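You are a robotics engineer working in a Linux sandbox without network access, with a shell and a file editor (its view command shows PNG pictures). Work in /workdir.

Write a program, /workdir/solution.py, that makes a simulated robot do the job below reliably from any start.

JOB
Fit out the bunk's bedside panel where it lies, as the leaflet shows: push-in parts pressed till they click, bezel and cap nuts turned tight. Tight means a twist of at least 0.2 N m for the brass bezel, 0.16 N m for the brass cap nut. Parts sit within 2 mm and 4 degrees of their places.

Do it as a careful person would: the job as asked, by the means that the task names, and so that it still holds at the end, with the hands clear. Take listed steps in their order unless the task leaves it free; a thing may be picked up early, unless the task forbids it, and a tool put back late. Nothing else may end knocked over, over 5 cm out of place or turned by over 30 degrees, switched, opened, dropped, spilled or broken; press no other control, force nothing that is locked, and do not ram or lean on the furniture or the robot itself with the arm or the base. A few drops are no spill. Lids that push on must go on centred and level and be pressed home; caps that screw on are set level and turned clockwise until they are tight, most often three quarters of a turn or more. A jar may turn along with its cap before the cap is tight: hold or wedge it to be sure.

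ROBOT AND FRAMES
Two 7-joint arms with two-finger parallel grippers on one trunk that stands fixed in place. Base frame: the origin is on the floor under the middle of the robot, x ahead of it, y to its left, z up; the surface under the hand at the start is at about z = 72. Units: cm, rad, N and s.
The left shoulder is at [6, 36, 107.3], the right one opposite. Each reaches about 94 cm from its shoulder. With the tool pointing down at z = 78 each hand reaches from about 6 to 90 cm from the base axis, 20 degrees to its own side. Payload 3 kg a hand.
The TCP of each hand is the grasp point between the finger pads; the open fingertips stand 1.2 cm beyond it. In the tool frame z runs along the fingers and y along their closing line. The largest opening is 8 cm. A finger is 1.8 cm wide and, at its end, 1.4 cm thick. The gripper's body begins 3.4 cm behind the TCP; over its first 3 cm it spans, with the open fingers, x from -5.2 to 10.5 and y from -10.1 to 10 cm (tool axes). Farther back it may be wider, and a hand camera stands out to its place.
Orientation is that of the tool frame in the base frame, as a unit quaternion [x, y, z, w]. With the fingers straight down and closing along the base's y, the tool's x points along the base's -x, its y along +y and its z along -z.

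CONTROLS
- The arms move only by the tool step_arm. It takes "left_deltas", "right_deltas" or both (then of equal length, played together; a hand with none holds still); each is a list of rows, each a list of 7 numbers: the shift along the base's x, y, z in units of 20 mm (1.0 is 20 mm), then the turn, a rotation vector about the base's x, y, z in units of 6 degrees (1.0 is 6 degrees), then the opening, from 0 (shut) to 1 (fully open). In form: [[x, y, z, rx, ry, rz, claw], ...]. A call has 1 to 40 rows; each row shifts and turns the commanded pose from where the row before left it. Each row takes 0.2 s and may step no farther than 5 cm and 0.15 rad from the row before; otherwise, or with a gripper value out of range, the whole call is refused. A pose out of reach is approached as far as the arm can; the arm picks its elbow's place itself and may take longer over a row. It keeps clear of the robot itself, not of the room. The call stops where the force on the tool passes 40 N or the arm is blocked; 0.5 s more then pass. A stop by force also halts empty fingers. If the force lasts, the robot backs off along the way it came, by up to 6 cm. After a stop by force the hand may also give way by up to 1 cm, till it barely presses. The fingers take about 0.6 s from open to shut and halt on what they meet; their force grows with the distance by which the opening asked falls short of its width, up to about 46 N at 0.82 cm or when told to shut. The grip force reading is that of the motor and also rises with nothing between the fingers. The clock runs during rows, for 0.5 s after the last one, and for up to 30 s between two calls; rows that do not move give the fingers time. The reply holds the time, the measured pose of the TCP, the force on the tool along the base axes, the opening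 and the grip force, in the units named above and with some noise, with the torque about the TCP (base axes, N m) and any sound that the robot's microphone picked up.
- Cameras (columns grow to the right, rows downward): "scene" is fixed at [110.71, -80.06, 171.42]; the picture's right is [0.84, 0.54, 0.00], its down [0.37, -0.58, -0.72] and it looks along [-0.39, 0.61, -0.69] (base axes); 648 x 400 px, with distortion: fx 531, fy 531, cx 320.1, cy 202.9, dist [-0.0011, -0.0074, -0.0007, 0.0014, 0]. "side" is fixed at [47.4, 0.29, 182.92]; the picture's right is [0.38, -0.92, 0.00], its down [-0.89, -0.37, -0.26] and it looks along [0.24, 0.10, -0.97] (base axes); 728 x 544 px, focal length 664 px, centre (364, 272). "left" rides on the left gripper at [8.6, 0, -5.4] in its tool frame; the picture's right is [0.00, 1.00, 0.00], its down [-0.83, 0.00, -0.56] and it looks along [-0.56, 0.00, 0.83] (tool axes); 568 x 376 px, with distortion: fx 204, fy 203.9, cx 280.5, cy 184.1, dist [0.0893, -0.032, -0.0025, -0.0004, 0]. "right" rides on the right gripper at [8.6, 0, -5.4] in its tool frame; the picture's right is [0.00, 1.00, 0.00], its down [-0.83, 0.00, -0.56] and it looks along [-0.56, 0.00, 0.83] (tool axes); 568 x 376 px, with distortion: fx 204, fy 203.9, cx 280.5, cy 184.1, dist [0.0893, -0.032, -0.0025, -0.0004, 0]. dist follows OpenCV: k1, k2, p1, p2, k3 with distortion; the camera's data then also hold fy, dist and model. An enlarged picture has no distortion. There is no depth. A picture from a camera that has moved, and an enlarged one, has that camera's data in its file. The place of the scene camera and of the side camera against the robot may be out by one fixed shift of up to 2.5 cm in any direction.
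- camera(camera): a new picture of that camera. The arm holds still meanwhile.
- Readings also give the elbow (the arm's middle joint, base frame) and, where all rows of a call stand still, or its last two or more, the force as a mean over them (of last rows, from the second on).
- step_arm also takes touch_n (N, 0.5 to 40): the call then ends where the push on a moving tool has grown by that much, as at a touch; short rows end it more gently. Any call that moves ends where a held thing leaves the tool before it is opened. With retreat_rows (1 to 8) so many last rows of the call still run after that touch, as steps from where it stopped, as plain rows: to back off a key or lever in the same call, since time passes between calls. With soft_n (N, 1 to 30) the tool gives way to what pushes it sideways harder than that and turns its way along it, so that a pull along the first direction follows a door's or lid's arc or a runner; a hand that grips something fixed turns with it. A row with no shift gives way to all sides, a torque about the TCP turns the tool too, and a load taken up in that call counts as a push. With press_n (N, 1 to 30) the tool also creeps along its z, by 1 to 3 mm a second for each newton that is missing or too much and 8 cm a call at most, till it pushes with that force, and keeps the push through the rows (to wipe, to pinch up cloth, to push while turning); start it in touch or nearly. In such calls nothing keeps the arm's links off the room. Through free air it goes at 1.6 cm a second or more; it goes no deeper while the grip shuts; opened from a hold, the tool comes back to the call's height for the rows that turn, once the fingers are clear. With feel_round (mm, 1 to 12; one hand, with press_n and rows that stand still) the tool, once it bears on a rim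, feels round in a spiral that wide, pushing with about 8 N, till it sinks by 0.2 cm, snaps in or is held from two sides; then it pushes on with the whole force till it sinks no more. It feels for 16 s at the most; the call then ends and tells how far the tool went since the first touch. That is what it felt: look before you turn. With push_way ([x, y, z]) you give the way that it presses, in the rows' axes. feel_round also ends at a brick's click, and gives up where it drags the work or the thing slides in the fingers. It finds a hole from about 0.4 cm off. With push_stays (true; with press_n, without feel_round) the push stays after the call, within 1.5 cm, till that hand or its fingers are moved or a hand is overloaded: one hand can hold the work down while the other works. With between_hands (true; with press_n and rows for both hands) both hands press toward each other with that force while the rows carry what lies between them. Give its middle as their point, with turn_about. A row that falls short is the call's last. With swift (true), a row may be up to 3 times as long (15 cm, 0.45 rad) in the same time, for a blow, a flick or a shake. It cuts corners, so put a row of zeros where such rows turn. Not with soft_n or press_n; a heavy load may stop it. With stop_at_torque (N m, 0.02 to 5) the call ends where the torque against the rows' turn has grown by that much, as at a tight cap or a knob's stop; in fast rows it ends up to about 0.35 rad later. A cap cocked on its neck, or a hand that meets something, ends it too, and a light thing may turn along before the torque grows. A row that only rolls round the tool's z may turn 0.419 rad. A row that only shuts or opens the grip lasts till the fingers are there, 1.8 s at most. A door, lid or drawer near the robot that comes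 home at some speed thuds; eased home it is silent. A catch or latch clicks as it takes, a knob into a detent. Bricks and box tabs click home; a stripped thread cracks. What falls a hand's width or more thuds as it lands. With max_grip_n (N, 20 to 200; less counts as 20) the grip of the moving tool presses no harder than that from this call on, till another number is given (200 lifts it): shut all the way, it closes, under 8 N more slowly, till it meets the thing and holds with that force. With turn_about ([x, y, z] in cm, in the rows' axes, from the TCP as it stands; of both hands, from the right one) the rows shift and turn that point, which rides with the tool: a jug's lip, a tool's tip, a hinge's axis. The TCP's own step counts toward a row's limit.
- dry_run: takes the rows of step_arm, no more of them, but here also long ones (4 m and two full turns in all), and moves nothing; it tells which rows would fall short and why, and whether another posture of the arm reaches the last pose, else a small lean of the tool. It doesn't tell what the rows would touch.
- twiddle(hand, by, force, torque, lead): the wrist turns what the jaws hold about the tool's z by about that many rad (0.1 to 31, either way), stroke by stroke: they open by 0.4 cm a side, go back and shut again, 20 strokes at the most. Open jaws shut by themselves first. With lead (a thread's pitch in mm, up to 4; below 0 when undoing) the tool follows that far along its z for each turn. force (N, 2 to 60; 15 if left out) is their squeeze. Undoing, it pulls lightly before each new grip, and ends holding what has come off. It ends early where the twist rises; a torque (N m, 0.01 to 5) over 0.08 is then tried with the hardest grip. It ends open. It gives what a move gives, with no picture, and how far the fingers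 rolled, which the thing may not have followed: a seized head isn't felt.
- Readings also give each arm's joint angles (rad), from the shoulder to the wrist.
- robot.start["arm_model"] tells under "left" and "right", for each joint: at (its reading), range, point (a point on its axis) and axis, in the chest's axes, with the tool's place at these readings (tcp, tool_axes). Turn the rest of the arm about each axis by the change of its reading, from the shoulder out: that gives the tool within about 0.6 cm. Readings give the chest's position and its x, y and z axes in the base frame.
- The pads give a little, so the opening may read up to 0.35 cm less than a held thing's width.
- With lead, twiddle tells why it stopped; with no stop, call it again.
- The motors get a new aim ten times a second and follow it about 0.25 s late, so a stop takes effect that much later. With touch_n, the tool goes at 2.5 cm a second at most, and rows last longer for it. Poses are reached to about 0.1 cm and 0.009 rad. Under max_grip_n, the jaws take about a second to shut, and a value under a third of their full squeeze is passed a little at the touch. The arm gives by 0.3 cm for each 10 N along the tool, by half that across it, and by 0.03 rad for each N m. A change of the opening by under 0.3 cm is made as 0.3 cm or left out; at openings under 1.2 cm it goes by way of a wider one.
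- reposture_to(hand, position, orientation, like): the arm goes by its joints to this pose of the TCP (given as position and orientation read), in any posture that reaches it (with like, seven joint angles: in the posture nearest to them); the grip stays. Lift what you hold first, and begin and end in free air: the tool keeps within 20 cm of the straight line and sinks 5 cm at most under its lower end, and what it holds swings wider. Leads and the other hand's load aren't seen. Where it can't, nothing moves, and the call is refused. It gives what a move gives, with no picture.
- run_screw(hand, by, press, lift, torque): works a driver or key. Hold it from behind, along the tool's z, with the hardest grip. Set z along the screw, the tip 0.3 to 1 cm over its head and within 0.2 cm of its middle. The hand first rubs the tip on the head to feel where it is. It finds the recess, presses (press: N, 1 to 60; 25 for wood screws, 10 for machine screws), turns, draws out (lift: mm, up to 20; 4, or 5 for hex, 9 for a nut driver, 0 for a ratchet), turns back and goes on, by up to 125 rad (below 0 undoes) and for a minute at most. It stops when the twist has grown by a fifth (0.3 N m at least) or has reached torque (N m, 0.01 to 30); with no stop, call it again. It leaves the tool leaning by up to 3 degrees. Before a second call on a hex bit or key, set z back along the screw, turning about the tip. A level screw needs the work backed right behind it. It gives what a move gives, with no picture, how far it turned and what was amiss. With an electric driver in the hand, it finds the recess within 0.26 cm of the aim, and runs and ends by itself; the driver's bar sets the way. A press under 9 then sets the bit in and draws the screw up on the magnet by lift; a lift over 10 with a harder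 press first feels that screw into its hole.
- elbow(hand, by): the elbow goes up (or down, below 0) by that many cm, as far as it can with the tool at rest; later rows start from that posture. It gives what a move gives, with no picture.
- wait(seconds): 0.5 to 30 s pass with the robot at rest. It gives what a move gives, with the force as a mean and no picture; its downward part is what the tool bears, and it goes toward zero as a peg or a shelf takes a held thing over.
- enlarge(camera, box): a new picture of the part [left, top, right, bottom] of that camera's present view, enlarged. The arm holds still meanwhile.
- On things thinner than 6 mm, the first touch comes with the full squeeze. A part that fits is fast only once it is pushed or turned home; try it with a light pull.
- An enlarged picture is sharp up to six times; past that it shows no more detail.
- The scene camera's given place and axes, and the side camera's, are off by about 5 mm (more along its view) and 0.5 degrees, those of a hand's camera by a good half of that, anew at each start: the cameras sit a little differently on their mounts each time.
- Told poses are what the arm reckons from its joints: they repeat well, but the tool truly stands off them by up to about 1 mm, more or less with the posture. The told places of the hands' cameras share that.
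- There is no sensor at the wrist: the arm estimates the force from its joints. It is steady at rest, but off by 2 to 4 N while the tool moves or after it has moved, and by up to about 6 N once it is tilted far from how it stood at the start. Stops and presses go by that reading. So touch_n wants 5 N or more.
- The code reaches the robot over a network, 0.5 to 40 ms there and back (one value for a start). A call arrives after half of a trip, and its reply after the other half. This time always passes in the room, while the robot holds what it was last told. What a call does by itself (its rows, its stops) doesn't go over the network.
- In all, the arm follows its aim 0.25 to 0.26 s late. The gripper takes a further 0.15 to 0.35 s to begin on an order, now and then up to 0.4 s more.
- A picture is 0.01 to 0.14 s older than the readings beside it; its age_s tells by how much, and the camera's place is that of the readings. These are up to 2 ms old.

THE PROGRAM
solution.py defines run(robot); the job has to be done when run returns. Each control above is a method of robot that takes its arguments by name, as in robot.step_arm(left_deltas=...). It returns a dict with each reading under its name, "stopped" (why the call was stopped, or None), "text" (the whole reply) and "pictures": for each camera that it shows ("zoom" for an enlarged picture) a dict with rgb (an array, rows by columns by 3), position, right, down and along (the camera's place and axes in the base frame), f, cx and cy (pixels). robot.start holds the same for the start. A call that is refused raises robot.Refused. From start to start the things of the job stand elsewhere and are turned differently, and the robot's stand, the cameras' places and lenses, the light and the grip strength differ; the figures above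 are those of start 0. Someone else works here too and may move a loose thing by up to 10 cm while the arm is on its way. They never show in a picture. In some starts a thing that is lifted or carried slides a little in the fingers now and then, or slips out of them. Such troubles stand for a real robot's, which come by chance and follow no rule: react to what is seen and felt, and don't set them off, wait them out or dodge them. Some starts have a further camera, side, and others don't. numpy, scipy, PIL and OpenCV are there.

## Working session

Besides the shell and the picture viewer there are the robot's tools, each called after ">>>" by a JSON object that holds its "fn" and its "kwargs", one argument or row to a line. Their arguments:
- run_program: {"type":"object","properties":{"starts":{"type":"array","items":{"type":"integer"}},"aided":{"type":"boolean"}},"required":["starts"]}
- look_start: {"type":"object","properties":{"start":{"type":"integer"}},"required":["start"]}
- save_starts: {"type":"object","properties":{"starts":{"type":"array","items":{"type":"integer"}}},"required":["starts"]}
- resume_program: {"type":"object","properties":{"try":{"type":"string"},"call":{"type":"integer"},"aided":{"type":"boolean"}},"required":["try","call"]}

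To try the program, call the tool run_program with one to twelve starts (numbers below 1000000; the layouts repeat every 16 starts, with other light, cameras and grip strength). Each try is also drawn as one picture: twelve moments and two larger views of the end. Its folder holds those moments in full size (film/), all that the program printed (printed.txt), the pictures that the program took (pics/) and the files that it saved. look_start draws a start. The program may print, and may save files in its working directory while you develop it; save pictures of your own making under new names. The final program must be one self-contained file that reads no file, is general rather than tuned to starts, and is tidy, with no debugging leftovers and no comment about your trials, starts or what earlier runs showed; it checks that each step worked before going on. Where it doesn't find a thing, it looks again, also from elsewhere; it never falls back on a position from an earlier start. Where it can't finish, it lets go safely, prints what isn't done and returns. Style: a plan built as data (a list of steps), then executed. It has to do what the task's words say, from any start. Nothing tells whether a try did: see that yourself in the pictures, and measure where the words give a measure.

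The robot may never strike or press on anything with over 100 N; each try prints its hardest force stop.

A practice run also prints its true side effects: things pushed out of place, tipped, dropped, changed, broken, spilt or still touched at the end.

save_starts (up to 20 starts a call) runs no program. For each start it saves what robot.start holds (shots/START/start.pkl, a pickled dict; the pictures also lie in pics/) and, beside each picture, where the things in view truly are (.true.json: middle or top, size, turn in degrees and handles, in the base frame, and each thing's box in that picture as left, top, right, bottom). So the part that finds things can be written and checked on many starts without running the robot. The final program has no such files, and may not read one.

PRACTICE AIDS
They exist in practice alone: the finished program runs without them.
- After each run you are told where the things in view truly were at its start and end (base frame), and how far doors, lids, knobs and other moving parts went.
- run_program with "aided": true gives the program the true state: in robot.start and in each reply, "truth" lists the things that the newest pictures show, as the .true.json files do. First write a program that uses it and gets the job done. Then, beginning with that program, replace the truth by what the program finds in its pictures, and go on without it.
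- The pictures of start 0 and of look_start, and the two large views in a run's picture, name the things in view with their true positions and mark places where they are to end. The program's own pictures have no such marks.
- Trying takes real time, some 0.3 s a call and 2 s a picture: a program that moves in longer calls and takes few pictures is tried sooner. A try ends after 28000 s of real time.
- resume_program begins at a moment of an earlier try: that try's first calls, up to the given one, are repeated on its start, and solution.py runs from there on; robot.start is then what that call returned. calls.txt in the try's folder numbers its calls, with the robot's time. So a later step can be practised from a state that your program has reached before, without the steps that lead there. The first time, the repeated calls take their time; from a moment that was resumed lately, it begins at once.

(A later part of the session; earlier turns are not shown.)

```bash
cd /workdir; for s in 0 1; do grep -E "identify" runs/008_start$s/log.txt | cut -c7-200; tail -23 runs/008_start$s/log.txt; done
```

```text
identify orange 111 at[ 63.26 -20.15  72.03]: mounting frame [ 63.42 -19.81  73.71] up[0. 0. 1.] x95 z-12 score94.1 cover0.97 q0.93 sight0.61 good=True 2.1s
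identify brown 75 at[56.48  6.54 72.03]: book bar [56.66  7.11 72.5 ] up[-0. -0.  1.] x81 z153 score97.7 cover0.89 q0.72 sight1.00 good=True 1.2s
identify black 80 at[67.97 55.62 72.03]: light can [67.72 53.19 73.92] up[-0.  0.  1.] x-0 z-80 score60.7 cover0.78 q0.56 sight1.00 good=True 1.5s
identify white 38 at[58.46 43.16 72.03]: opal lens [58.64 42.64 72.58] up[-0.  0.  1.] x-0 z-12 score44.1 cover0.90 q0.90 sight1.00 good=True 1.4s
identify brass 28 at[58.84 34.17 72.03]: brass bezel [58.54 33.87 73.5 ] up[-0. -0.  1.] x0 z44 score54.0 cover0.61 q0.74 sight1.00 good=True 1.3s
identify white 15 at[ 89.53 -10.08  72.03]: rocker insert [88.64 -9.08 72.84] up[ 1. -0. -0.] x121 z-172 score22.2 cover0.79 q0.63 sight0.99 good=True 1.9s
identify brass 18 at[ 55.16 -10.71  72.03]: brass cap nut [55.35 -9.93 72.95] up[-0. -0.  1.] x-0 z48 score19.8 cover0.82 q0.90 sight0.99 good=True 1.7s
identify white 5 at[56.47 34.19 74.98]: lamp module [57.65 33.72 73.4 ] up[-0. -0. -1.] x-0 z104 score1.8 cover0.10 q0.26 sight0.83 good=False 0.9s
identify white 2 at[79.52 45.98 76.78]: lamp module [81.24 46.78 74.03] up[ 1. -0. -0.] x-32 z-32 score0.5 cover0.18 q0.31 sight0.13 good=False 0.3s
identify black 6 at[79.56 42.75 77.46]: light can [79.44 45.23 74.68] up[0.97 0.   0.23] x167 z-13 score1.5 cover0.15 q0.40 sight0.13 good=False 0.8s
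identify white 1 at[78.91 34.39 78.07]: lamp module [80.39 37.02 74.03] up[ 1. -0.  0.] x80 z-101 score-0.2 cover0.05 q0.22 sight0.58 good=False 0.7s
identify brass 2 at[56.92 34.53 72.03]: lamp module [57.88 34.45 74.03] up[ 1.  0. -0.] x133 z133 score1.7 cover0.05 q0.36 sight0.93 good=False 1.0s
identify white 11 at[57.19 33.79 74.88]: lamp module [57.86 33.26 74.03] up[ 1.  0. -0.] x-133 z-133 score5.9 cover0.26 q0.30 sight0.95 good=False 1.2s
identify white 12 at[92.34 35.92 72.03]: lamp module [90.32 36.63 73.38] up[-0.  0.  1.] x-0 z-62 score42.1 cover0.62 q0.83 sight0.88 good=True 1.3s
identify brass 2 at[56.92 33.28 72.03]: lamp module [58.   33.14 74.03] up[ 1.  0. -0.] x-123 z-123 score5.3 cover0.21 q0.34 sight0.96 good=False 1.1s
identify brass 67 at[ 65.4  -34.83  72.03]: switch cover [ 65.41 -34.62  72.52] up[-0.01 -0.    1.  ] x-88 z-75 score105.8 cover0.91 q0.79 sight1.00 good=True 2.0s
identify brown 21 at[ 76.59 -30.88  72.03]: peg [ 75.52 -33.01  73.  ] up[ 1.   -0.    0.05] x-151 z29 score25.1 cover0.87 q0.76 sight0.99 good=True 0.6s
identify blue 14 at[ 56.46 -29.11  72.03]: charging insert [ 56.69 -28.77  73.07] up[1. 0. 0.] x66 z-45 score26.6 cover0.98 q0.94 sight0.99 good=True 0.8s
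identify brown 10 at[ 77.17 -28.27  72.03]: peg [ 76.57 -27.89  72.99] up[ 1.   -0.    0.05] x145 z-35 score22.1 cover0.83 q0.67 sight0.99 good=True 0.7s
identify black 10 at[ 88.99 -22.57  72.03]: dimmer insert [ 87.34 -22.61  73.22] up[ 1. -0. -0.] x-177 z-147 score19.5 cover0.52 q0.74 sight0.99 good=True 2.2s
identify black 9 at[ 56.57 -36.71  72.03]: dimmer knob [ 56.78 -36.3   72.79] up[-0.  0.  1.] x0 z-60 score14.6 cover0.57 q0.76 sight0.98 good=True 1.0s
identify brass 6 at[ 86.15 -30.08  72.03]: brass cap nut [ 85.56 -29.84  72.93] up[-0.  0.  1.] x0 z-16 score15.2 cover0.84 q0.86 sight0.98 good=True 1.9s
   rack [79.61 38.48 72.02] 0.1
   block [ 79.94 -22.95  72.03] -0.7
   leaflet [93.86  8.47 72.04] 1.1
   mounting frame [ 63.42 -19.81  73.71] up[0. 0. 1.] x95 z-12
   light can [67.72 53.19 73.92] up[-0.  0.  1.] x-0 z-80
   rocker insert [88.64 -9.08 72.84] up[ 1. -0. -0.] x121 z-172
   charging insert [ 56.69 -28.77  73.07] up[1. 0. 0.] x66 z-45
   dimmer insert [ 87.34 -22.61  73.22] up[ 1. -0. -0.] x-177 z-147
   lamp module [90.32 36.63 73.38] up[-0.  0.  1.] x-0 z-62
   switch cover [ 65.41 -34.62  72.52] up[-0.01 -0.    1.  ] x-88 z-75
   opal lens [58.64 42.64 72.58] up[-0.  0.  1.] x-0 z-12
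   dimmer knob [ 56.78 -36.3   72.79] up[-0.  0.  1.] x0 z-60
   brass bezel [58.54 33.87 73.5 ] up[-0. -0.  1.] x0 z44
   left ledge bracket [77.25 43.48 76.72] up[-0. -0.  1.] x-90 z-65
   right ledge bracket [77.27 33.48 76.72] up[-0. -0.  1.] x-90 z-65
   ledge board [84.76 38.49 74.92] up[-0. -0.  1.] x-90 z-65
   book bar [56.66  7.11 72.5 ] up[-0. -0.  1.] x81 z153
   brass cap nut [55.35 -9.93 72.95] up[-0. -0.  1.] x-0 z48
   brass cap nut [ 85.56 -29.84  72.93] up[-0.  0.  1.] x0 z-16
   peg [ 75.52 -33.01  73.  ] up[ 1.   -0.    0.05] x-151 z29
   peg [ 76.57 -27.89  72.99] up[ 1.   -0.    0.05] x145 z-35
STATE survey after call 67
cpu 43.691559133
identify orange 149 at[ 57.16 -15.71  71.96]: mounting frame [ 57.47 -14.71  73.69] up[-0. -0.  1.] x84 z162 score121.2 cover0.98 q0.94 sight0.74 good=True 2.4s
identify brass 107 at[ 68.46 -10.15  71.99]: switch cover [68.58 -9.4  72.51] up[ 0.   -0.01  1.  ] x-122 z-11 score129.2 cover0.92 q0.89 sight0.96 good=True 1.8s
identify brown 71 at[55.28 16.18 71.96]: book bar [55.51 16.15 72.46] up[0. 0. 1.] x-84 z173 score89.2 cover0.75 q0.70 sight1.00 good=True 1.2s
identify black 55 at[61.68 42.15 71.96]: light can [61.86 40.56 73.86] up[-0.  0.  1.] x-0 z-79 score52.0 cover0.79 q0.51 sight1.00 good=True 1.6s
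identify white 47 at[58.27 49.8  71.96]: opal lens [58.5  49.14 72.5 ] up[-0. -0.  1.] x0 z53 score46.1 cover0.86 q0.95 sight1.00 good=True 1.4s
identify blue 29 at[ 73.3  -20.59  71.96]: charging insert [ 72.99 -19.26  72.99] up[ 1. -0.  0.] x92 z-93 score32.4 cover0.98 q0.81 sight0.99 good=True 1.9s
identify white 28 at[68.14 58.64 71.96]: lamp module [67.87 55.82 73.33] up[ 0. -0.  1.] x0 z108 score45.2 cover0.47 q0.77 sight1.00 good=True 1.3s
identify brown 14 at[84.54 -8.12 72.02]: peg [83.82 -6.76 72.91] up[ 1.   -0.    0.05] x103 z-78 score25.4 cover0.70 q0.84 sight0.91 good=True 0.5s
identify black 18 at[ 64.27 -21.56  71.96]: dimmer knob [ 64.32 -20.46  72.73] up[0. 0. 1.] x-0 z-118 score16.7 cover0.59 q0.78 sight0.99 good=True 1.0s
identify brass 12 at[59.62 -5.48 72.13]: brass cap nut [59.68 -4.9  72.87] up[-0. -0.  1.] x-0 z61 score15.5 cover0.76 q0.88 sight0.88 good=True 1.5s
identify white 2 at[79.52 46.2  76.75]: opal lens [80.13 48.38 74.42] up[0. 0. 1.] x-0 z-135 score-0.2 cover0.07 q0.09 sight0.51 good=False 1.9s
identify black 6 at[79.61 42.85 77.39]: dimmer insert [81.19 43.89 73.92] up[-0.  0.  1.] x-1 z-23 score0.3 cover0.00 q0.36 sight0.34 good=False 0.6s
identify brass 37 at[94.53 45.54 71.96]: brass bezel [93.28 45.51 73.43] up[-0.  0.  1.] x0 z-51 score68.1 cover0.92 q0.79 sight1.00 good=True 1.8s
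identify white 1 at[78.43 43.52 78.88]: None 0.2s
identify white 1 at[78.4  53.87 78.86]: None 0.2s
identify white 1 at[60.99 79.55 71.96]: None 0.2s
identify white 13 at[ 65.14 -35.92  71.96]: rocker insert [ 65.12 -35.42  72.77] up[1. 0. 0.] x26 z-74 score21.5 cover0.89 q0.69 sight0.99 good=True 2.2s
identify black 10 at[ 64.42 -30.39  71.96]: dimmer insert [ 64.38 -29.24  73.17] up[1.   0.01 0.  ] x-178 z86 score17.9 cover0.47 q0.76 sight0.99 good=True 1.2s
identify brown 10 at[ 88.53 -19.51  71.96]: peg [ 87.75 -19.77  72.93] up[1.   0.   0.05] x-103 z77 score24.3 cover0.68 q0.84 sight0.99 good=True 0.4s
identify brass 5 at[ 69.24 -25.74  71.96]: brass cap nut [ 69.03 -25.56  72.87] up[ 0. -0.  1.] x-0 z125 score14.8 cover0.81 q0.90 sight0.98 good=True 1.8s
   rack [79.62 48.58 71.96] 0.1
   block [ 80.01 -12.98  71.96] 1.0
   leaflet [95.05 12.45 71.97] -7.8
   mounting frame [ 57.47 -14.71  73.69] up[-0. -0.  1.] x84 z162
   light can [61.86 40.56 73.86] up[-0.  0.  1.] x-0 z-79
   rocker insert [ 65.12 -35.42  72.77] up[1. 0. 0.] x26 z-74
   charging insert [ 72.99 -19.26  72.99] up[ 1. -0.  0.] x92 z-93
   dimmer insert [ 64.38 -29.24  73.17] up[1.   0.01 0.  ] x-178 z86
   lamp module [67.87 55.82 73.33] up[ 0. -0.  1.] x0 z108
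   switch cover [68.58 -9.4  72.51] up[ 0.   -0.01  1.  ] x-122 z-11
   opal lens [58.5  49.14 72.5 ] up[-0. -0.  1.] x0 z53
   dimmer knob [ 64.32 -20.46  72.73] up[0. 0. 1.] x-0 z-118
   brass bezel [93.28 45.51 73.43] up[-0.  0.  1.] x0 z-51
   left ledge bracket [77.26 53.58 76.66] up[-0. -0.  1.] x-90 z-57
   right ledge bracket [77.28 43.58 76.66] up[-0. -0.  1.] x-90 z-57
   ledge board [84.77 48.59 74.86] up[-0. -0.  1.] x-90 z-57
   book bar [55.51 16.15 72.46] up[0. 0. 1.] x-84 z173
   brass cap nut [59.68 -4.9  72.87] up[-0. -0.  1.] x-0 z61
   brass cap nut [ 69.03 -25.56  72.87] up[ 0. -0.  1.] x-0 z125
   peg [83.82 -6.76 72.91] up[ 1.   -0.    0.05] x103 z-78
   peg [ 87.75 -19.77  72.93] up[1.   0.   0.05] x-103 z77
STATE survey after call 72
cpu 44.093425926
```

```bash
cd /workdir && ls -la . src dev && wc -l src/*.py && cat src/a_geom.py
```

```text
.:
total 112
drwxr-xr-x  8 agent agent  4096 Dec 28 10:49 .
drwxr-xr-x 22 root  root   4096 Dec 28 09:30 ..
drwxr-xr-x  2 agent agent  4096 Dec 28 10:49 dev
drwxr-xr-x  2 agent agent  4096 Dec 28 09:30 pics
drwxr-xr-x 14 agent agent  4096 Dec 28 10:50 runs
drwxr-xr-x 18 agent agent  4096 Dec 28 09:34 shots
-rw-r--r--  1 agent agent 79204 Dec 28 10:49 solution.py
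drwxr-xr-x  2 agent agent  4096 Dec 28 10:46 src
drwxr-xr-x  3 agent agent  4096 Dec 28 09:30 start0

dev:
total 172
drwxr-xr-x 2 agent agent 4096 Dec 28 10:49 .
drwxr-xr-x 8 agent agent 4096 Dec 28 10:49 ..
-rw-r--r-- 1 agent agent 7095 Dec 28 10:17 a_geom.py
-rwxr-xr-x 1 agent agent  249 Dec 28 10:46 build.sh
-rw-r--r-- 1 agent agent  765 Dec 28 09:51 cal0.pkl
-rw-r--r-- 1 agent agent  570 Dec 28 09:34 dev_starts.py
-rw-r--r-- 1 agent agent  858 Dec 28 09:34 dev_starts2.py
-rw-r--r-- 1 agent agent 1923 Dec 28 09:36 e1.py
-rw-r--r-- 1 agent agent 2460 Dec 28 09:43 e2.py
-rw-r--r-- 1 agent agent 2480 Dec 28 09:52 e3.py
-rw-r--r-- 1 agent agent 1036 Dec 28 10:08 e4.py
-rw-r--r-- 1 agent agent  953 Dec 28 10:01 g_fix.py
-rw-r--r-- 1 agent agent  809 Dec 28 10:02 g_fix2.py
-rw-r--r-- 1 agent agent 1092 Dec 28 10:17 g_hand.py
-rw-r--r-- 1 agent agent  892 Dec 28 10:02 g_lay.py
-rw-r--r-- 1 agent agent 1664 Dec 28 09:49 g_panel.py
-rw-r--r-- 1 agent agent 1071 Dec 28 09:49 g_panel2.py
-rw-r--r-- 1 agent agent  457 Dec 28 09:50 g_panel3.py
-rw-r--r-- 1 agent agent  639 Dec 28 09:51 g_panel4.py
-rw-r--r-- 1 agent agent 3640 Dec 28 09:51 g_parts.py
-rw-r--r-- 1 agent agent 3077 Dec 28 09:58 g_parts2.py
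-rw-r--r-- 1 agent agent  459 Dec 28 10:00 g_parts3.py
-rw-r--r-- 1 agent agent 1457 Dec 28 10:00 g_parts4.py
-rw-r--r-- 1 agent agent 1253 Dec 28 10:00 g_parts5.py
-rw-r--r-- 1 agent agent 6345 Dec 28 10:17 gfit.py
-rw-r--r-- 1 agent agent 4455 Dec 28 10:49 hooks.py
-rw-r--r-- 1 agent agent 2182 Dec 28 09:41 kin.py
-rw-r--r-- 1 agent agent 3341 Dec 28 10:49 lib.py
-rw-r--r-- 1 agent agent  433 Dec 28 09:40 mont.py
-rw-r--r-- 1 agent agent  159 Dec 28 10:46 r_survey.py
-rw-r--r-- 1 agent agent  352 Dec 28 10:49 show.py
-rw-r--r-- 1 agent agent  989 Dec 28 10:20 t_cal.py
-rw-r--r-- 1 agent agent 1587 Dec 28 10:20 t_col.py
-rw-r--r-- 1 agent agent  415 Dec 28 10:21 t_col2.py
-rw-r--r-- 1 agent agent 1001 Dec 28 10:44 t_far.py
-rw-r--r-- 1 agent agent 2027 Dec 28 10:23 t_find.py
-rw-r--r-- 1 agent agent  855 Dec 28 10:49 t_leaf.py
-rw-r--r-- 1 agent agent 2482 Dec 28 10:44 t_plan.py
-rw-r--r-- 1 agent agent  687 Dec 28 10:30 t_post.py
-rw-r--r-- 1 agent agent 3780 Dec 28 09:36 xlib.py

src:
total 96
drwxr-xr-x 2 agent agent  4096 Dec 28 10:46 .
drwxr-xr-x 8 agent agent  4096 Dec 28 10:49 ..
-rw-r--r-- 1 agent agent  9729 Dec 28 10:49 a_geom.py
-rw-r--r-- 1 agent agent  7058 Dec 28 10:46 b_parts.py
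-rw-r--r-- 1 agent agent  2106 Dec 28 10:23 b_plan.py
-rw-r--r-- 1 agent agent 12825 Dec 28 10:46 c_vision.py
-rw-r--r-- 1 agent agent 11743 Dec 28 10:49 d_world.py
-rw-r--r-- 1 agent agent  6955 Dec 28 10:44 e_arm.py
-rw-r--r-- 1 agent agent 16624 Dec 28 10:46 f_planner.py
-rw-r--r-- 1 agent agent  7550 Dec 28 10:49 g_bench.py
  264 src/a_geom.py
  139 src/b_parts.py
   41 src/b_plan.py
  259 src/c_vision.py
  239 src/d_world.py
  149 src/e_arm.py
  312 src/f_planner.py
  137 src/g_bench.py
 1540 total
import itertools
from dataclasses import dataclass, field
from functools import cache, cached_property

import cv2
import numpy as np
from scipy.spatial.transform import Rotation

# ---------------------------------------------------------------- geometry

X, Y, Z = np.eye(3)


def unit(v):
    v = np.asarray(v, float)
    return v / np.maximum(np.linalg.norm(v, axis=-1, keepdims=True), 1e-12)


def norm(v):
    return np.linalg.norm(v, axis=-1)


def turn(axis, degrees):
    """The rotation matrix of a turn about an axis."""
    return cv2.Rodrigues(unit(axis) * np.radians(degrees))[0]


def rotvec(R):
    return Rotation.from_matrix(R).as_rotvec()


def pose(p=(0, 0, 0), R=np.eye(3)):
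    T = np.eye(4)
    T[:3, :3], T[:3, 3] = R, p
    return T


def placed(x=0.0, y=0.0, z=0.0, yaw=0.0):
    return pose((x, y, z), turn(Z, yaw))


def inv(T):
    return pose(-T[:3, :3].T @ T[:3, 3], T[:3, :3].T)


def apply(T, points):
    """Points carried by one pose, or by each of a stack of poses."""
    points = np.asarray(points, float)
    shift = T[..., None, :3, 3] if points.ndim > 1 else T[..., :3, 3]
    return points @ np.swapaxes(T[..., :3, :3], -1, -2) + shift


def shifted(T, d):
    return pose(T[:3, 3] + d, T[:3, :3])


def raised(T, dz):
    return shifted(T, dz * Z)


def motion(twist):
    """The pose made of a shift and a rotation vector, or a stack of them."""
    twist = np.asarray(twist, float)
    T = np.zeros(twist.shape[:-1] + (4, 4))
    T[..., :3, :3] = Rotation.from_rotvec(twist[..., 3:]).as_matrix()
    T[..., :3, 3], T[..., 3, 3] = twist[..., :3], 1
    return T


def angle_between(a, b):
    return np.degrees(np.arccos(np.clip((unit(a) * unit(b)).sum(-1), -1, 1)))


def heading(v):
    return np.degrees(np.arctan2(v[..., 1], v[..., 0]))


def wrapped(degrees):
    return (degrees + 180) % 360 - 180


def grid(*axes):
    return np.stack(np.meshgrid(*axes, indexing="ij"), -1).reshape(-1, len(axes)).astype(float)


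def spread(low, high, step):
    """Evenly spaced values from low to high, at most a step apart."""
    return np.linspace(low, high, int(np.ceil((high - low) / step - 1e-9)) + 1)


def fractions(length, spacing, least=1):
    n = max(least, int(length / spacing + 0.437))
    return (np.arange(n) + 0.5) / n


def along(a, b, spacing):
    t = fractions(norm(b - a), spacing)[:, None]
    return a + t * (b - a), np.tile(unit(b - a), (len(t), 1))


# ------------------------------------------------------------------ shapes

@dataclass
class Piece:
    """A box or a round piece along z, whose half sizes may taper from z0 to z1."""
    round: bool
    centre: tuple
    z0: float
    z1: float
    low: tuple
    high: tuple
    cut: bool = False
    creases: bool = True

    def half(self, z):
        t = np.clip((z - self.z0) / (self.z1 - self.z0), 0, 1)
        return [a + (b - a) * t for a, b in zip(self.low, self.high)]

    def distance(self, P):
        x, y, z = P[..., 0] - self.centre[0], P[..., 1] - self.centre[1], P[..., 2]
        a, b = self.low if self.low == self.high else self.half(z)
        side = np.hypot(x, y) - a if self.round else np.maximum(np.abs(x) - a, np.abs(y) - b)
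        return np.maximum(side, np.maximum(self.z0 - z, z - self.z1))

    def span(self, origin, ray):
        """Where rays enter the piece and where they leave it."""
        x, y, z = (origin - [*self.centre, self.z0]).T
        dx, dy, dz = ray.T
        height = self.z1 - self.z0
        slopes = [(b - a) / height for a, b in zip(self.low, self.high)]
        walls = [(-dz, z), (dz, height - z)]
        enter, leave = np.full(len(ray), -1e9), np.full(len(ray), 1e9)
        if self.round:
            r, dr = self.low[0] + slopes[0] * z, slopes[0] * dz
            a, b, c = dx * dx + dy * dy - dr * dr + 1e-14, x * dx + y * dy - r * dr, x * x + y * y - r * r
            root = np.sqrt(np.maximum(b * b - a * c, 0))
            first, second = (-b - root) / a, (-b + root) / a
            enter = np.where((a > 0) | (dr > 0), first, enter)
            leave = np.where((a > 0) | (dr < 0), second, leave)
        else:
            for p, d, half, slope in zip((x, y), (dx, dy), self.low, slopes):
                walls += [(side * d - slope * dz, half + slope * z - side * p) for side in (1, -1)]
        for rate, room in walls:
            t = room / (rate + 1e-14)
            enter = np.where(rate <= -1e-14, np.maximum(enter, t), enter)
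            leave = np.where(rate > -1e-14, np.minimum(leave, t), leave)
        return enter, leave

    def corners(self, z):
        a, b = self.half(z)
        return np.array([[a, b, z], [-a, b, z], [-a, -b, z], [a, -b, z]]) + [*self.centre, 0]

    def edges(self, spacing):
        """Points on the piece's edges with their tangents."""
        if self.round:
            for z, r in ((self.z0, self.low[0]), (self.z1, self.high[0])):
                t = 2 * np.pi * fractions(2 * np.pi * r, spacing, 12)
                c, s = np.cos(t), np.sin(t)
                yield np.c_[r * c, r * s, 0 * t + z] + [*self.centre, 0], np.c_[-s, c, 0 * t]
        else:
            low, high = self.corners(self.z0), self.corners(self.z1)
            for i in range(4):
                for a, b in ((low[i - 1], low[i]), (high[i - 1], high[i]), (low[i], high[i])):
                    yield along(a, b, spacing)

    def limbs(self, eye, spacing):
        """Points on the two lines along which a round piece turns away from the eye."""
        r0, r1 = self.low[0], self.high[0]
        e = eye - [*self.centre, self.z0]
        c = (r0 + (r1 - r0) / (self.z1 - self.z0) * e[2]) / max(np.hypot(*e[:2]), 1e-9)
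        if abs(c) < 1:
            for t in np.arctan2(e[1], e[0]) + np.arccos(c) * np.array([1, -1]):
                u = np.array([np.cos(t), np.sin(t), 0])
                yield along(r0 * u + [*self.centre, self.z0], r1 * u + [*self.centre, self.z1], spacing)


def box(sx, sy, z0, z1, at=(0, 0), foot=0.0, **kind):
    """A box; its foot is smaller than its top by `foot` on every side."""
    return Piece(False, at, z0, z1, (sx / 2 - foot, sy / 2 - foot), (sx / 2, sy / 2), **kind)


def disc(r, z0, z1, at=(0, 0), top=None, **kind):
    top = r if top is None else top
    return Piece(True, at, z0, z1, (r, r), (top, top), **kind)


def lathe(*profile, **kind):
    return [disc(r0, z0, z1, top=r1, **kind) for (z0, r0), (z1, r1) in zip(profile, profile[1:])]


class Shape:
    """A rigid thing made of pieces that are added or cut away in their order."""

    def __init__(self, *pieces, spacing=0.2):
        self.pieces, self.spacing = pieces, spacing
        self.corners = np.vstack([p.corners(z) for p in pieces if not p.cut for z in (p.z0, p.z1)])
        self.low, self.high = self.corners.min(0), self.corners.max(0)
        self.middle = (self.low + self.high) / 2
        self.radius = norm(self.high - self.low) / 2

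    @cached_property
    def creases(self):
        """Points on the shape's sharp edges, with their tangents."""
        edges = [e for p in self.pieces if p.creases for e in p.edges(self.spacing)]
        P, D = (np.vstack(part) for part in zip(*edges))
        u = unit(np.cross(D, [0.31, 0.53, 0.79]))
        t = np.linspace(0, 2 * np.pi, 36, endpoint=False)[:, None, None]
        filled = (self.distance(P + 0.02 * (np.cos(t) * u + np.sin(t) * np.cross(D, u))) < 0).mean(0)
        first = np.zeros(len(P), bool)
        first[np.unique(np.round(P, 3) + 0.0, axis=0, return_index=True)[1]] = True
        keep = first & (abs(filled - 0.5) > 0.06) & (abs(filled - 0.5) < 0.45)
        return P[keep], D[keep]

    @cached_property
    def hull(self):
        """Points on the edges of the solid pieces."""
        return np.vstack([P for p in self.pieces if not p.cut for P, _ in p.edges(0.5)])

    def distance(self, P):
        """A signed distance to the surface, below zero inside."""
        d = np.full(P.shape[:-1], 1e3)
        for piece in self.pieces:
            d = np.maximum(d, -piece.distance(P)) if piece.cut else np.minimum(d, piece.distance(P))
        return d

    def outline(self, eye):
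        """Points of all creases and limbs for an eye in the shape's frame, hidden or not."""
        limbs = [e for p in self.pieces if p.round and not p.cut for e in p.limbs(eye, self.spacing)]
        limbs = [(p, d) for p, d in limbs if np.abs(self.distance(p)).max() < 0.01]
        return [np.vstack(part) for part in zip(self.creases, *limbs)]

    def cast(self, origin, ray):
        """How far unit rays go until they meet the shape."""
        origin = np.broadcast_to(origin, ray.shape)
        to_middle = self.middle - origin
        near = (to_middle ** 2).sum(1) - np.maximum((to_middle * ray).sum(1), 0) ** 2 < self.radius ** 2
        spans = [piece.span(origin[near], ray[near]) for piece in self.pieces]
        t = np.array([span[piece.cut] for piece, span in zip(self.pieces, spans)]) + 1e-4
        solid = np.zeros(t.shape, bool)
        for piece, (enter, leave) in zip(self.pieces, spans):
            within = (t > enter) & (t < leave)
            solid = solid & ~within if piece.cut else solid | within
        depth = np.full(len(ray), np.inf)
        depth[near] = np.where(solid & (t > 0), t, np.inf).min(0)
        return depth


@dataclass(eq=False)
class Body:
    """A shape at a pose in the base frame; the pose is None while it is not known."""
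    name: str
    shape: Shape
    colour: str
    pose: np.ndarray = None

    @property
    def middle(self):
        return apply(self.pose, self.shape.middle)

    def at(self, T):
        return Body(self.name, self.shape, self.colour, T)

    def cast(self, origin, ray):
        return self.shape.cast(apply(inv(self.pose), origin), ray @ self.pose[:3, :3])
```

```bash
cd /workdir && cat src/b_parts.py src/b_plan.py
```

```text
# ---------------------------------------------- the things of the job, in cm

LAMP_AT, SWITCH_AT = (5.0, 10.5), (5.5, -9.0)
MORTISES_AT = (-6.75, 15.0), (-6.75, -5.0)
PEG_HOLES_AT = (-6.2, -10.0), (-6.2, -15.0)
POCKETS = (-3.0, 1.6, 2.4), (-0.2, 2.0, 2.0), (2.9, 2.4, 2.4)
PANEL_HEIGHT = 3.15


def bore(r, z0, z1, at=(0, 0), lead=0.1):
    """A round hole with a lead-in at its top."""
    return [disc(r, z0, z1 - lead, at, cut=True), disc(r, z1 - lead, z1, at, r + lead, cut=True, creases=False)]


def insert(sx, sy, top, *more):
    return Shape(box(sx, sy, 0, 0.12, foot=0.12), box(sx, sy, 0.12, top), *more, spacing=0.1)


def bracket(side):
    return Shape(box(1.0, 3.6, -1.4, -1.25, foot=0.12), box(1.0, 3.6, -1.25, 0), box(1.8, 6.5, 0, 5),
                 box(0.7, 1.09, 0, 5, (0.55 * side, -2), cut=True), disc(0.3, 5, 7, (0, 2)))


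PANEL = Shape(box(22, 36, -1.9, 0), *bore(2.33, -1.9, 0, LAMP_AT), box(3.54, 9.34, -1.9, 0, SWITCH_AT, cut=True),
              *[box(3.65, 1.045, -1.4, 0, at, cut=True) for at in MORTISES_AT],
              *[piece for at in PEG_HOLES_AT for piece in bore(0.61, -1.4, 0, at)], spacing=0.25)
JIG = Shape(box(25, 4.4, 0, 2.2, (0, 17.4)), box(25, 4.4, 0, 2.2, (0, -17.4)), spacing=1)
RACK = Shape(box(13.5, 21, 0, 1.9), spacing=0.5)
RACK_SLOTS = {"left ledge bracket": placed(-2.35, 5, 1.9, -90), "right ledge bracket": placed(-2.35, -5, 1.9, -90),
              "ledge board": placed(5.15, 0, 0.4, -90)}
BLOCK = Shape(box(5, 9, 0, 1.8), *bore(0.64, 0.4, 1.8, (0, 2.4)), *bore(0.64, 0.4, 1.8, (0, -2.4)))
LEAFLET = Shape(Piece(False, (14.1, 0), 0, 26.5, (14.1, 21.25), (0.05, 21.25)), spacing=1)


@dataclass(eq=False)
class Kind:
    """What a part looks like, how it can lie and how it can be held."""
    shape: Shape
    colour: str
    ups: list           # the directions of its own that can point up when it lies; the usual one first
    pinches: list       # (closing line, points for the TCP), with the widest opening where that is limited
    round: bool = False
    alike: list = field(default_factory=list)  # turns after which it fits just as well

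    @cached_property
    def rests(self):
        """Its poses on a surface at height 0, with its middle over the origin."""
        rests = []
        for up in unit(self.ups):
            R = turn(np.cross(up, Z) if abs(up[2]) < 1 else X, angle_between(up, Z))
            x, y, _ = R @ self.shape.middle
            rests.append(pose((-x, -y, -(self.shape.hull @ up).min()), R))
        return rests


def turned(shape, colour, heights, ups, offsets=(0,)):
    pinches = [(Y, grid(offsets, [0], heights)), (Z, grid([0, 0.4, 0.8], [0], [shape.middle[2]]))]
    return Kind(shape, colour, ups, pinches, round=True)


def boxy(shape, colour, ups):
    offsets = np.array([-0.9, -0.45, 0, 0.45, 0.9])
    heights = [1.45, 1.8, 2.3, 2.8, 3.3]
    pinches = [(Y, grid(offsets, [0], heights)), (X, grid([0], offsets, heights)),
               (Z, grid(offsets, offsets, [shape.middle[2]]))]
    return Kind(shape, colour, ups, pinches)


def holed(sx, sy, top, *pieces, depth, room):
    holes = [box(a + room, b + room, top - depth, top, (x, 0), cut=True) for x, a, b in POCKETS]
    return Shape(*pieces, *holes)


HALF_TURN = [turn(Z, 180)]
KINDS = {
    "light can": turned(
        Shape(disc(2.18, 0, 0.12, top=2.3), disc(2.3, 0.12, 2.4), disc(2.85, 2.4, 2.7), disc(2.35, 2.7, 3.8),
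              disc(2.05, 1.5, 3.8, cut=True)),
        "black", [1.4, 1.9, 2.5, 3.0, 3.5, 3.8, 4.1], [Z, -Z, (1, 0, 0.24)], (0, 0.6)),
    "lamp module": turned(
        Shape(disc(2.0, 0, 2.6), disc(2.0, 2.6, 2.75, top=1.88), disc(1.61, 2.72, 2.75, cut=True),
              disc(0.69, 2.69, 2.72, cut=True)),
        "metal", [-0.2, 0.6, 1.4, 2.0, 2.6, 3.1], [Z, -Z, X], (0, 0.6)),
    "opal lens": turned(
        Shape(disc(2.29, 0, 1.11), disc(2.12, 0, 0.83, cut=True)),
        "white", [-0.6, -0.3, 1.4, 1.55, 1.7], [Z, -Z], (0, 0.6)),
    "brass bezel": turned(
        Shape(disc(2.9, 0, 2.65), disc(2.9, 2.65, 2.95, top=2.71), disc(2.45, 0, 2.67, cut=True),
              disc(1.9, 2.67, 2.95, cut=True)),
        "brass", [0.4, 1.2, 1.8, 2.3], [Z, -Z, X], (0, 0.6)),
    "dimmer knob": turned(
        Shape(disc(1.1, 0, 1.42), disc(1.1, 1.42, 1.55, top=0.99), disc(0.3, 0, 1.0, cut=True), spacing=0.1),
        "black", [-0.2, 0.15, 0.8, 1.4, 1.7], [Z, -Z, X], (0, 0.6)),
    "brass cap nut": turned(
        Shape(disc(0.8, 0, 0.39), disc(1.25, 0.39, 1.39),
              *lathe((1.39, 1.25), (1.62, 0.95), (1.76, 0.55), (1.8, 0.15), creases=False),
              disc(0.31, 0, 1.2, cut=True), spacing=0.1),
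        "brass", [0.0, 0.35, 0.9, 1.4, 1.7], [Z, -Z, X], (0, 0.6)),
    "peg": turned(
        Shape(disc(0.48, 0, 0.12, top=0.6, creases=False), disc(0.6, 0.12, 1.4), disc(0.9, 1.4, 1.8, top=0.88),
              *lathe((1.8, 0.88), (2.4, 0.68), (3.2, 0.6), (4.2, 0.53), (5.4, 0.53), creases=False),
              *lathe((5.4, 0.53), (5.7, 1.1), (6.2, 1.1), (6.6, 0.68)), spacing=0.12),
        "brown", [4.0, 5.9, 6.3], [(1, 0, 0.05), Z, -Z], (0, 0.45, 0.7)),
    "rocker insert": boxy(
        insert(1.6, 2.4, 2.7, box(1.2, 1.83, 2.7, 2.9)), "white", [X, Z, -Z, Y]),
    "charging insert": boxy(
        insert(2.0, 2.0, 2.9, *[box(1.2, 0.45, 2.87, 2.9, (0, y), cut=True) for y in (-0.42, 0.42)]),
        "blue", [X, Z, -Z, Y]),
    "dimmer insert": boxy(
        insert(2.4, 2.4, 2.85, disc(0.3, 2.85, 3.9)), "black", [X, Z]),
    "mounting frame": Kind(
        holed(10.6, 4.4, 3.4, box(9.3, 3.5, 0, 0.18, foot=0.18), box(9.3, 3.5, 0.18, 2.65),
              box(10.6, 4.4, 2.65, 3.4), depth=2.0, room=0.05),
        "orange", [Z, -Z, (0, 1, 0.17), (0, -1, 0.17)],
        [(Y, grid([-1.5, 0, 1.5], [0], [0.4, 1.5, 2.4, 3.2, 4.05, 4.3])),
         (Z, grid([-1.6, 1.3], [-1.5, 0, 1.5], [1.7])), (X, grid([4.7], [-0.35, 0, 0.35], [3.9, 4.2]), 0.7)]),
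    "switch cover": Kind(
        holed(11.6, 5.2, 1.11, box(11.6, 5.2, 0, 1.11), box(10.75, 4.55, 0, 0.75, cut=True), depth=0.36, room=0.2),
        "brass", [Z, -Z],
        [(Y, grid([-1.5, 0, 1.5], [0], [-0.6, -0.3, 1.4, 1.55, 1.7])),
         (X, grid([5.0], [-0.35, 0, 0.35], [1.4, 1.7]), 0.7)]),
    "left ledge bracket": Kind(
        bracket(1), "wood", [X, -X, Y, -Y],
        [(X, grid([0], [-0.4, 0.4], [2.5, 3.8, 4.5])), (Y, grid([-0.6, 0, 0.6], [0], [2.5, 3.8, 4.5]))]),
    "right ledge bracket": Kind(
        bracket(-1), "wood", [X, -X, Y, -Y],
        [(X, grid([0], [-0.4, 0.4], [2.5, 3.8, 4.5])), (Y, grid([-0.6, 0, 0.6], [0], [2.5, 3.8, 4.5]))]),
    "ledge board": Kind(
        Shape(box(19.3, 1.0, 0, 5.0), spacing=0.25), "wood", [Z, Y, -Y],
        [(Y, grid([-2.5, 0, 2.5], [0], [2.5, 3.5, 4.3])), (Z, grid([-2.5, 0, 2.5], [-0.9, 0, 0.9], [2.5]))],
        alike=HALF_TURN),
    "book bar": Kind(
        Shape(box(22.4, 1.8, 0, 1.0), *bore(0.34, 0, 1, (10, 0)), *bore(0.34, 0, 1, (-10, 0))),
        "brown", [Z, Y],
        [(Y, grid([-5, -3, 0, 3, 5], [0], [-0.4, 0.5, 1.4, 1.6])), (Z, grid([-3, 0, 3], [-0.7, 0, 0.7], [0.5]))],
        alike=HALF_TURN),
}


# ----------------------------------------------------------------- the plan

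@dataclass
class Step:
    """One part to fit. Poses and points are in the panel's frame, whose origin is the middle of its top."""
    part: str
    seat: np.ndarray    # the part's pose when it is home
    travel: float       # how far it goes from first entering until it is home
    how: str = "click"  # "click", "lay" or "screw"
    hold: float = None  # how far it has to be in before it may be let go; all the way if not given
    presses: tuple = ((0, 0),)  # where on its top a fingertip presses it home, in its own frame
    torque: float = 0.0
    pitch: float = 0.0  # mm


def seat(at, z, dx=0.0, dy=0.0):
    return placed(at[0] + dx, at[1] + dy, z, -90)


PLAN = [
    Step("mounting frame", seat(SWITCH_AT, -2.65), 2.65, hold=1.2, presses=((-1.7, 0), (1.25, 0))),
    Step("light can", seat(LAMP_AT, -2.4), 2.4, hold=1.2, presses=((0, 0),)),
    Step("rocker insert", seat(SWITCH_AT, -1.25, dy=3.0), 2.0, hold=1.0),
    Step("charging insert", seat(SWITCH_AT, -1.25, dy=0.2), 2.0, hold=1.0),
    Step("dimmer insert", seat(SWITCH_AT, -1.25, dy=-2.9), 2.0, hold=1.0),
    Step("lamp module", seat(LAMP_AT, -0.9), 2.3, hold=1.2),
    Step("switch cover", seat(SWITCH_AT, 0.0), 1.0, hold=0.5),
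    Step("opal lens", seat(LAMP_AT, 1.1), 0.8, hold=0.4),
    Step("dimmer knob", seat(SWITCH_AT, 1.7, dy=-2.9), 0.9, hold=0.5),
    Step("brass bezel", seat(LAMP_AT, 0.3), 1.1, "screw", torque=0.2, pitch=2.0),
    Step("left ledge bracket", seat(MORTISES_AT[0], 0.0), 1.4, hold=0.9),
    Step("right ledge bracket", seat(MORTISES_AT[1], 0.0), 1.4, hold=0.9),
    Step("ledge board", seat((-8.75, 5.0), 0.0), 5.0, hold=3.0),
    Step("book bar", seat((-4.75, 5.0), 5.0), 2.0, "lay", hold=1.2),
    Step("brass cap nut", seat(MORTISES_AT[0], 6.0, dx=2.0), 1.0, "screw", torque=0.16, pitch=1.0),
    Step("brass cap nut", seat(MORTISES_AT[1], 6.0, dx=2.0), 1.0, "screw", torque=0.16, pitch=1.0),
    Step("peg", seat(PEG_HOLES_AT[0], -1.4), 1.4, hold=0.8),
    Step("peg", seat(PEG_HOLES_AT[1], -1.4), 1.4, hold=0.8),
]
```

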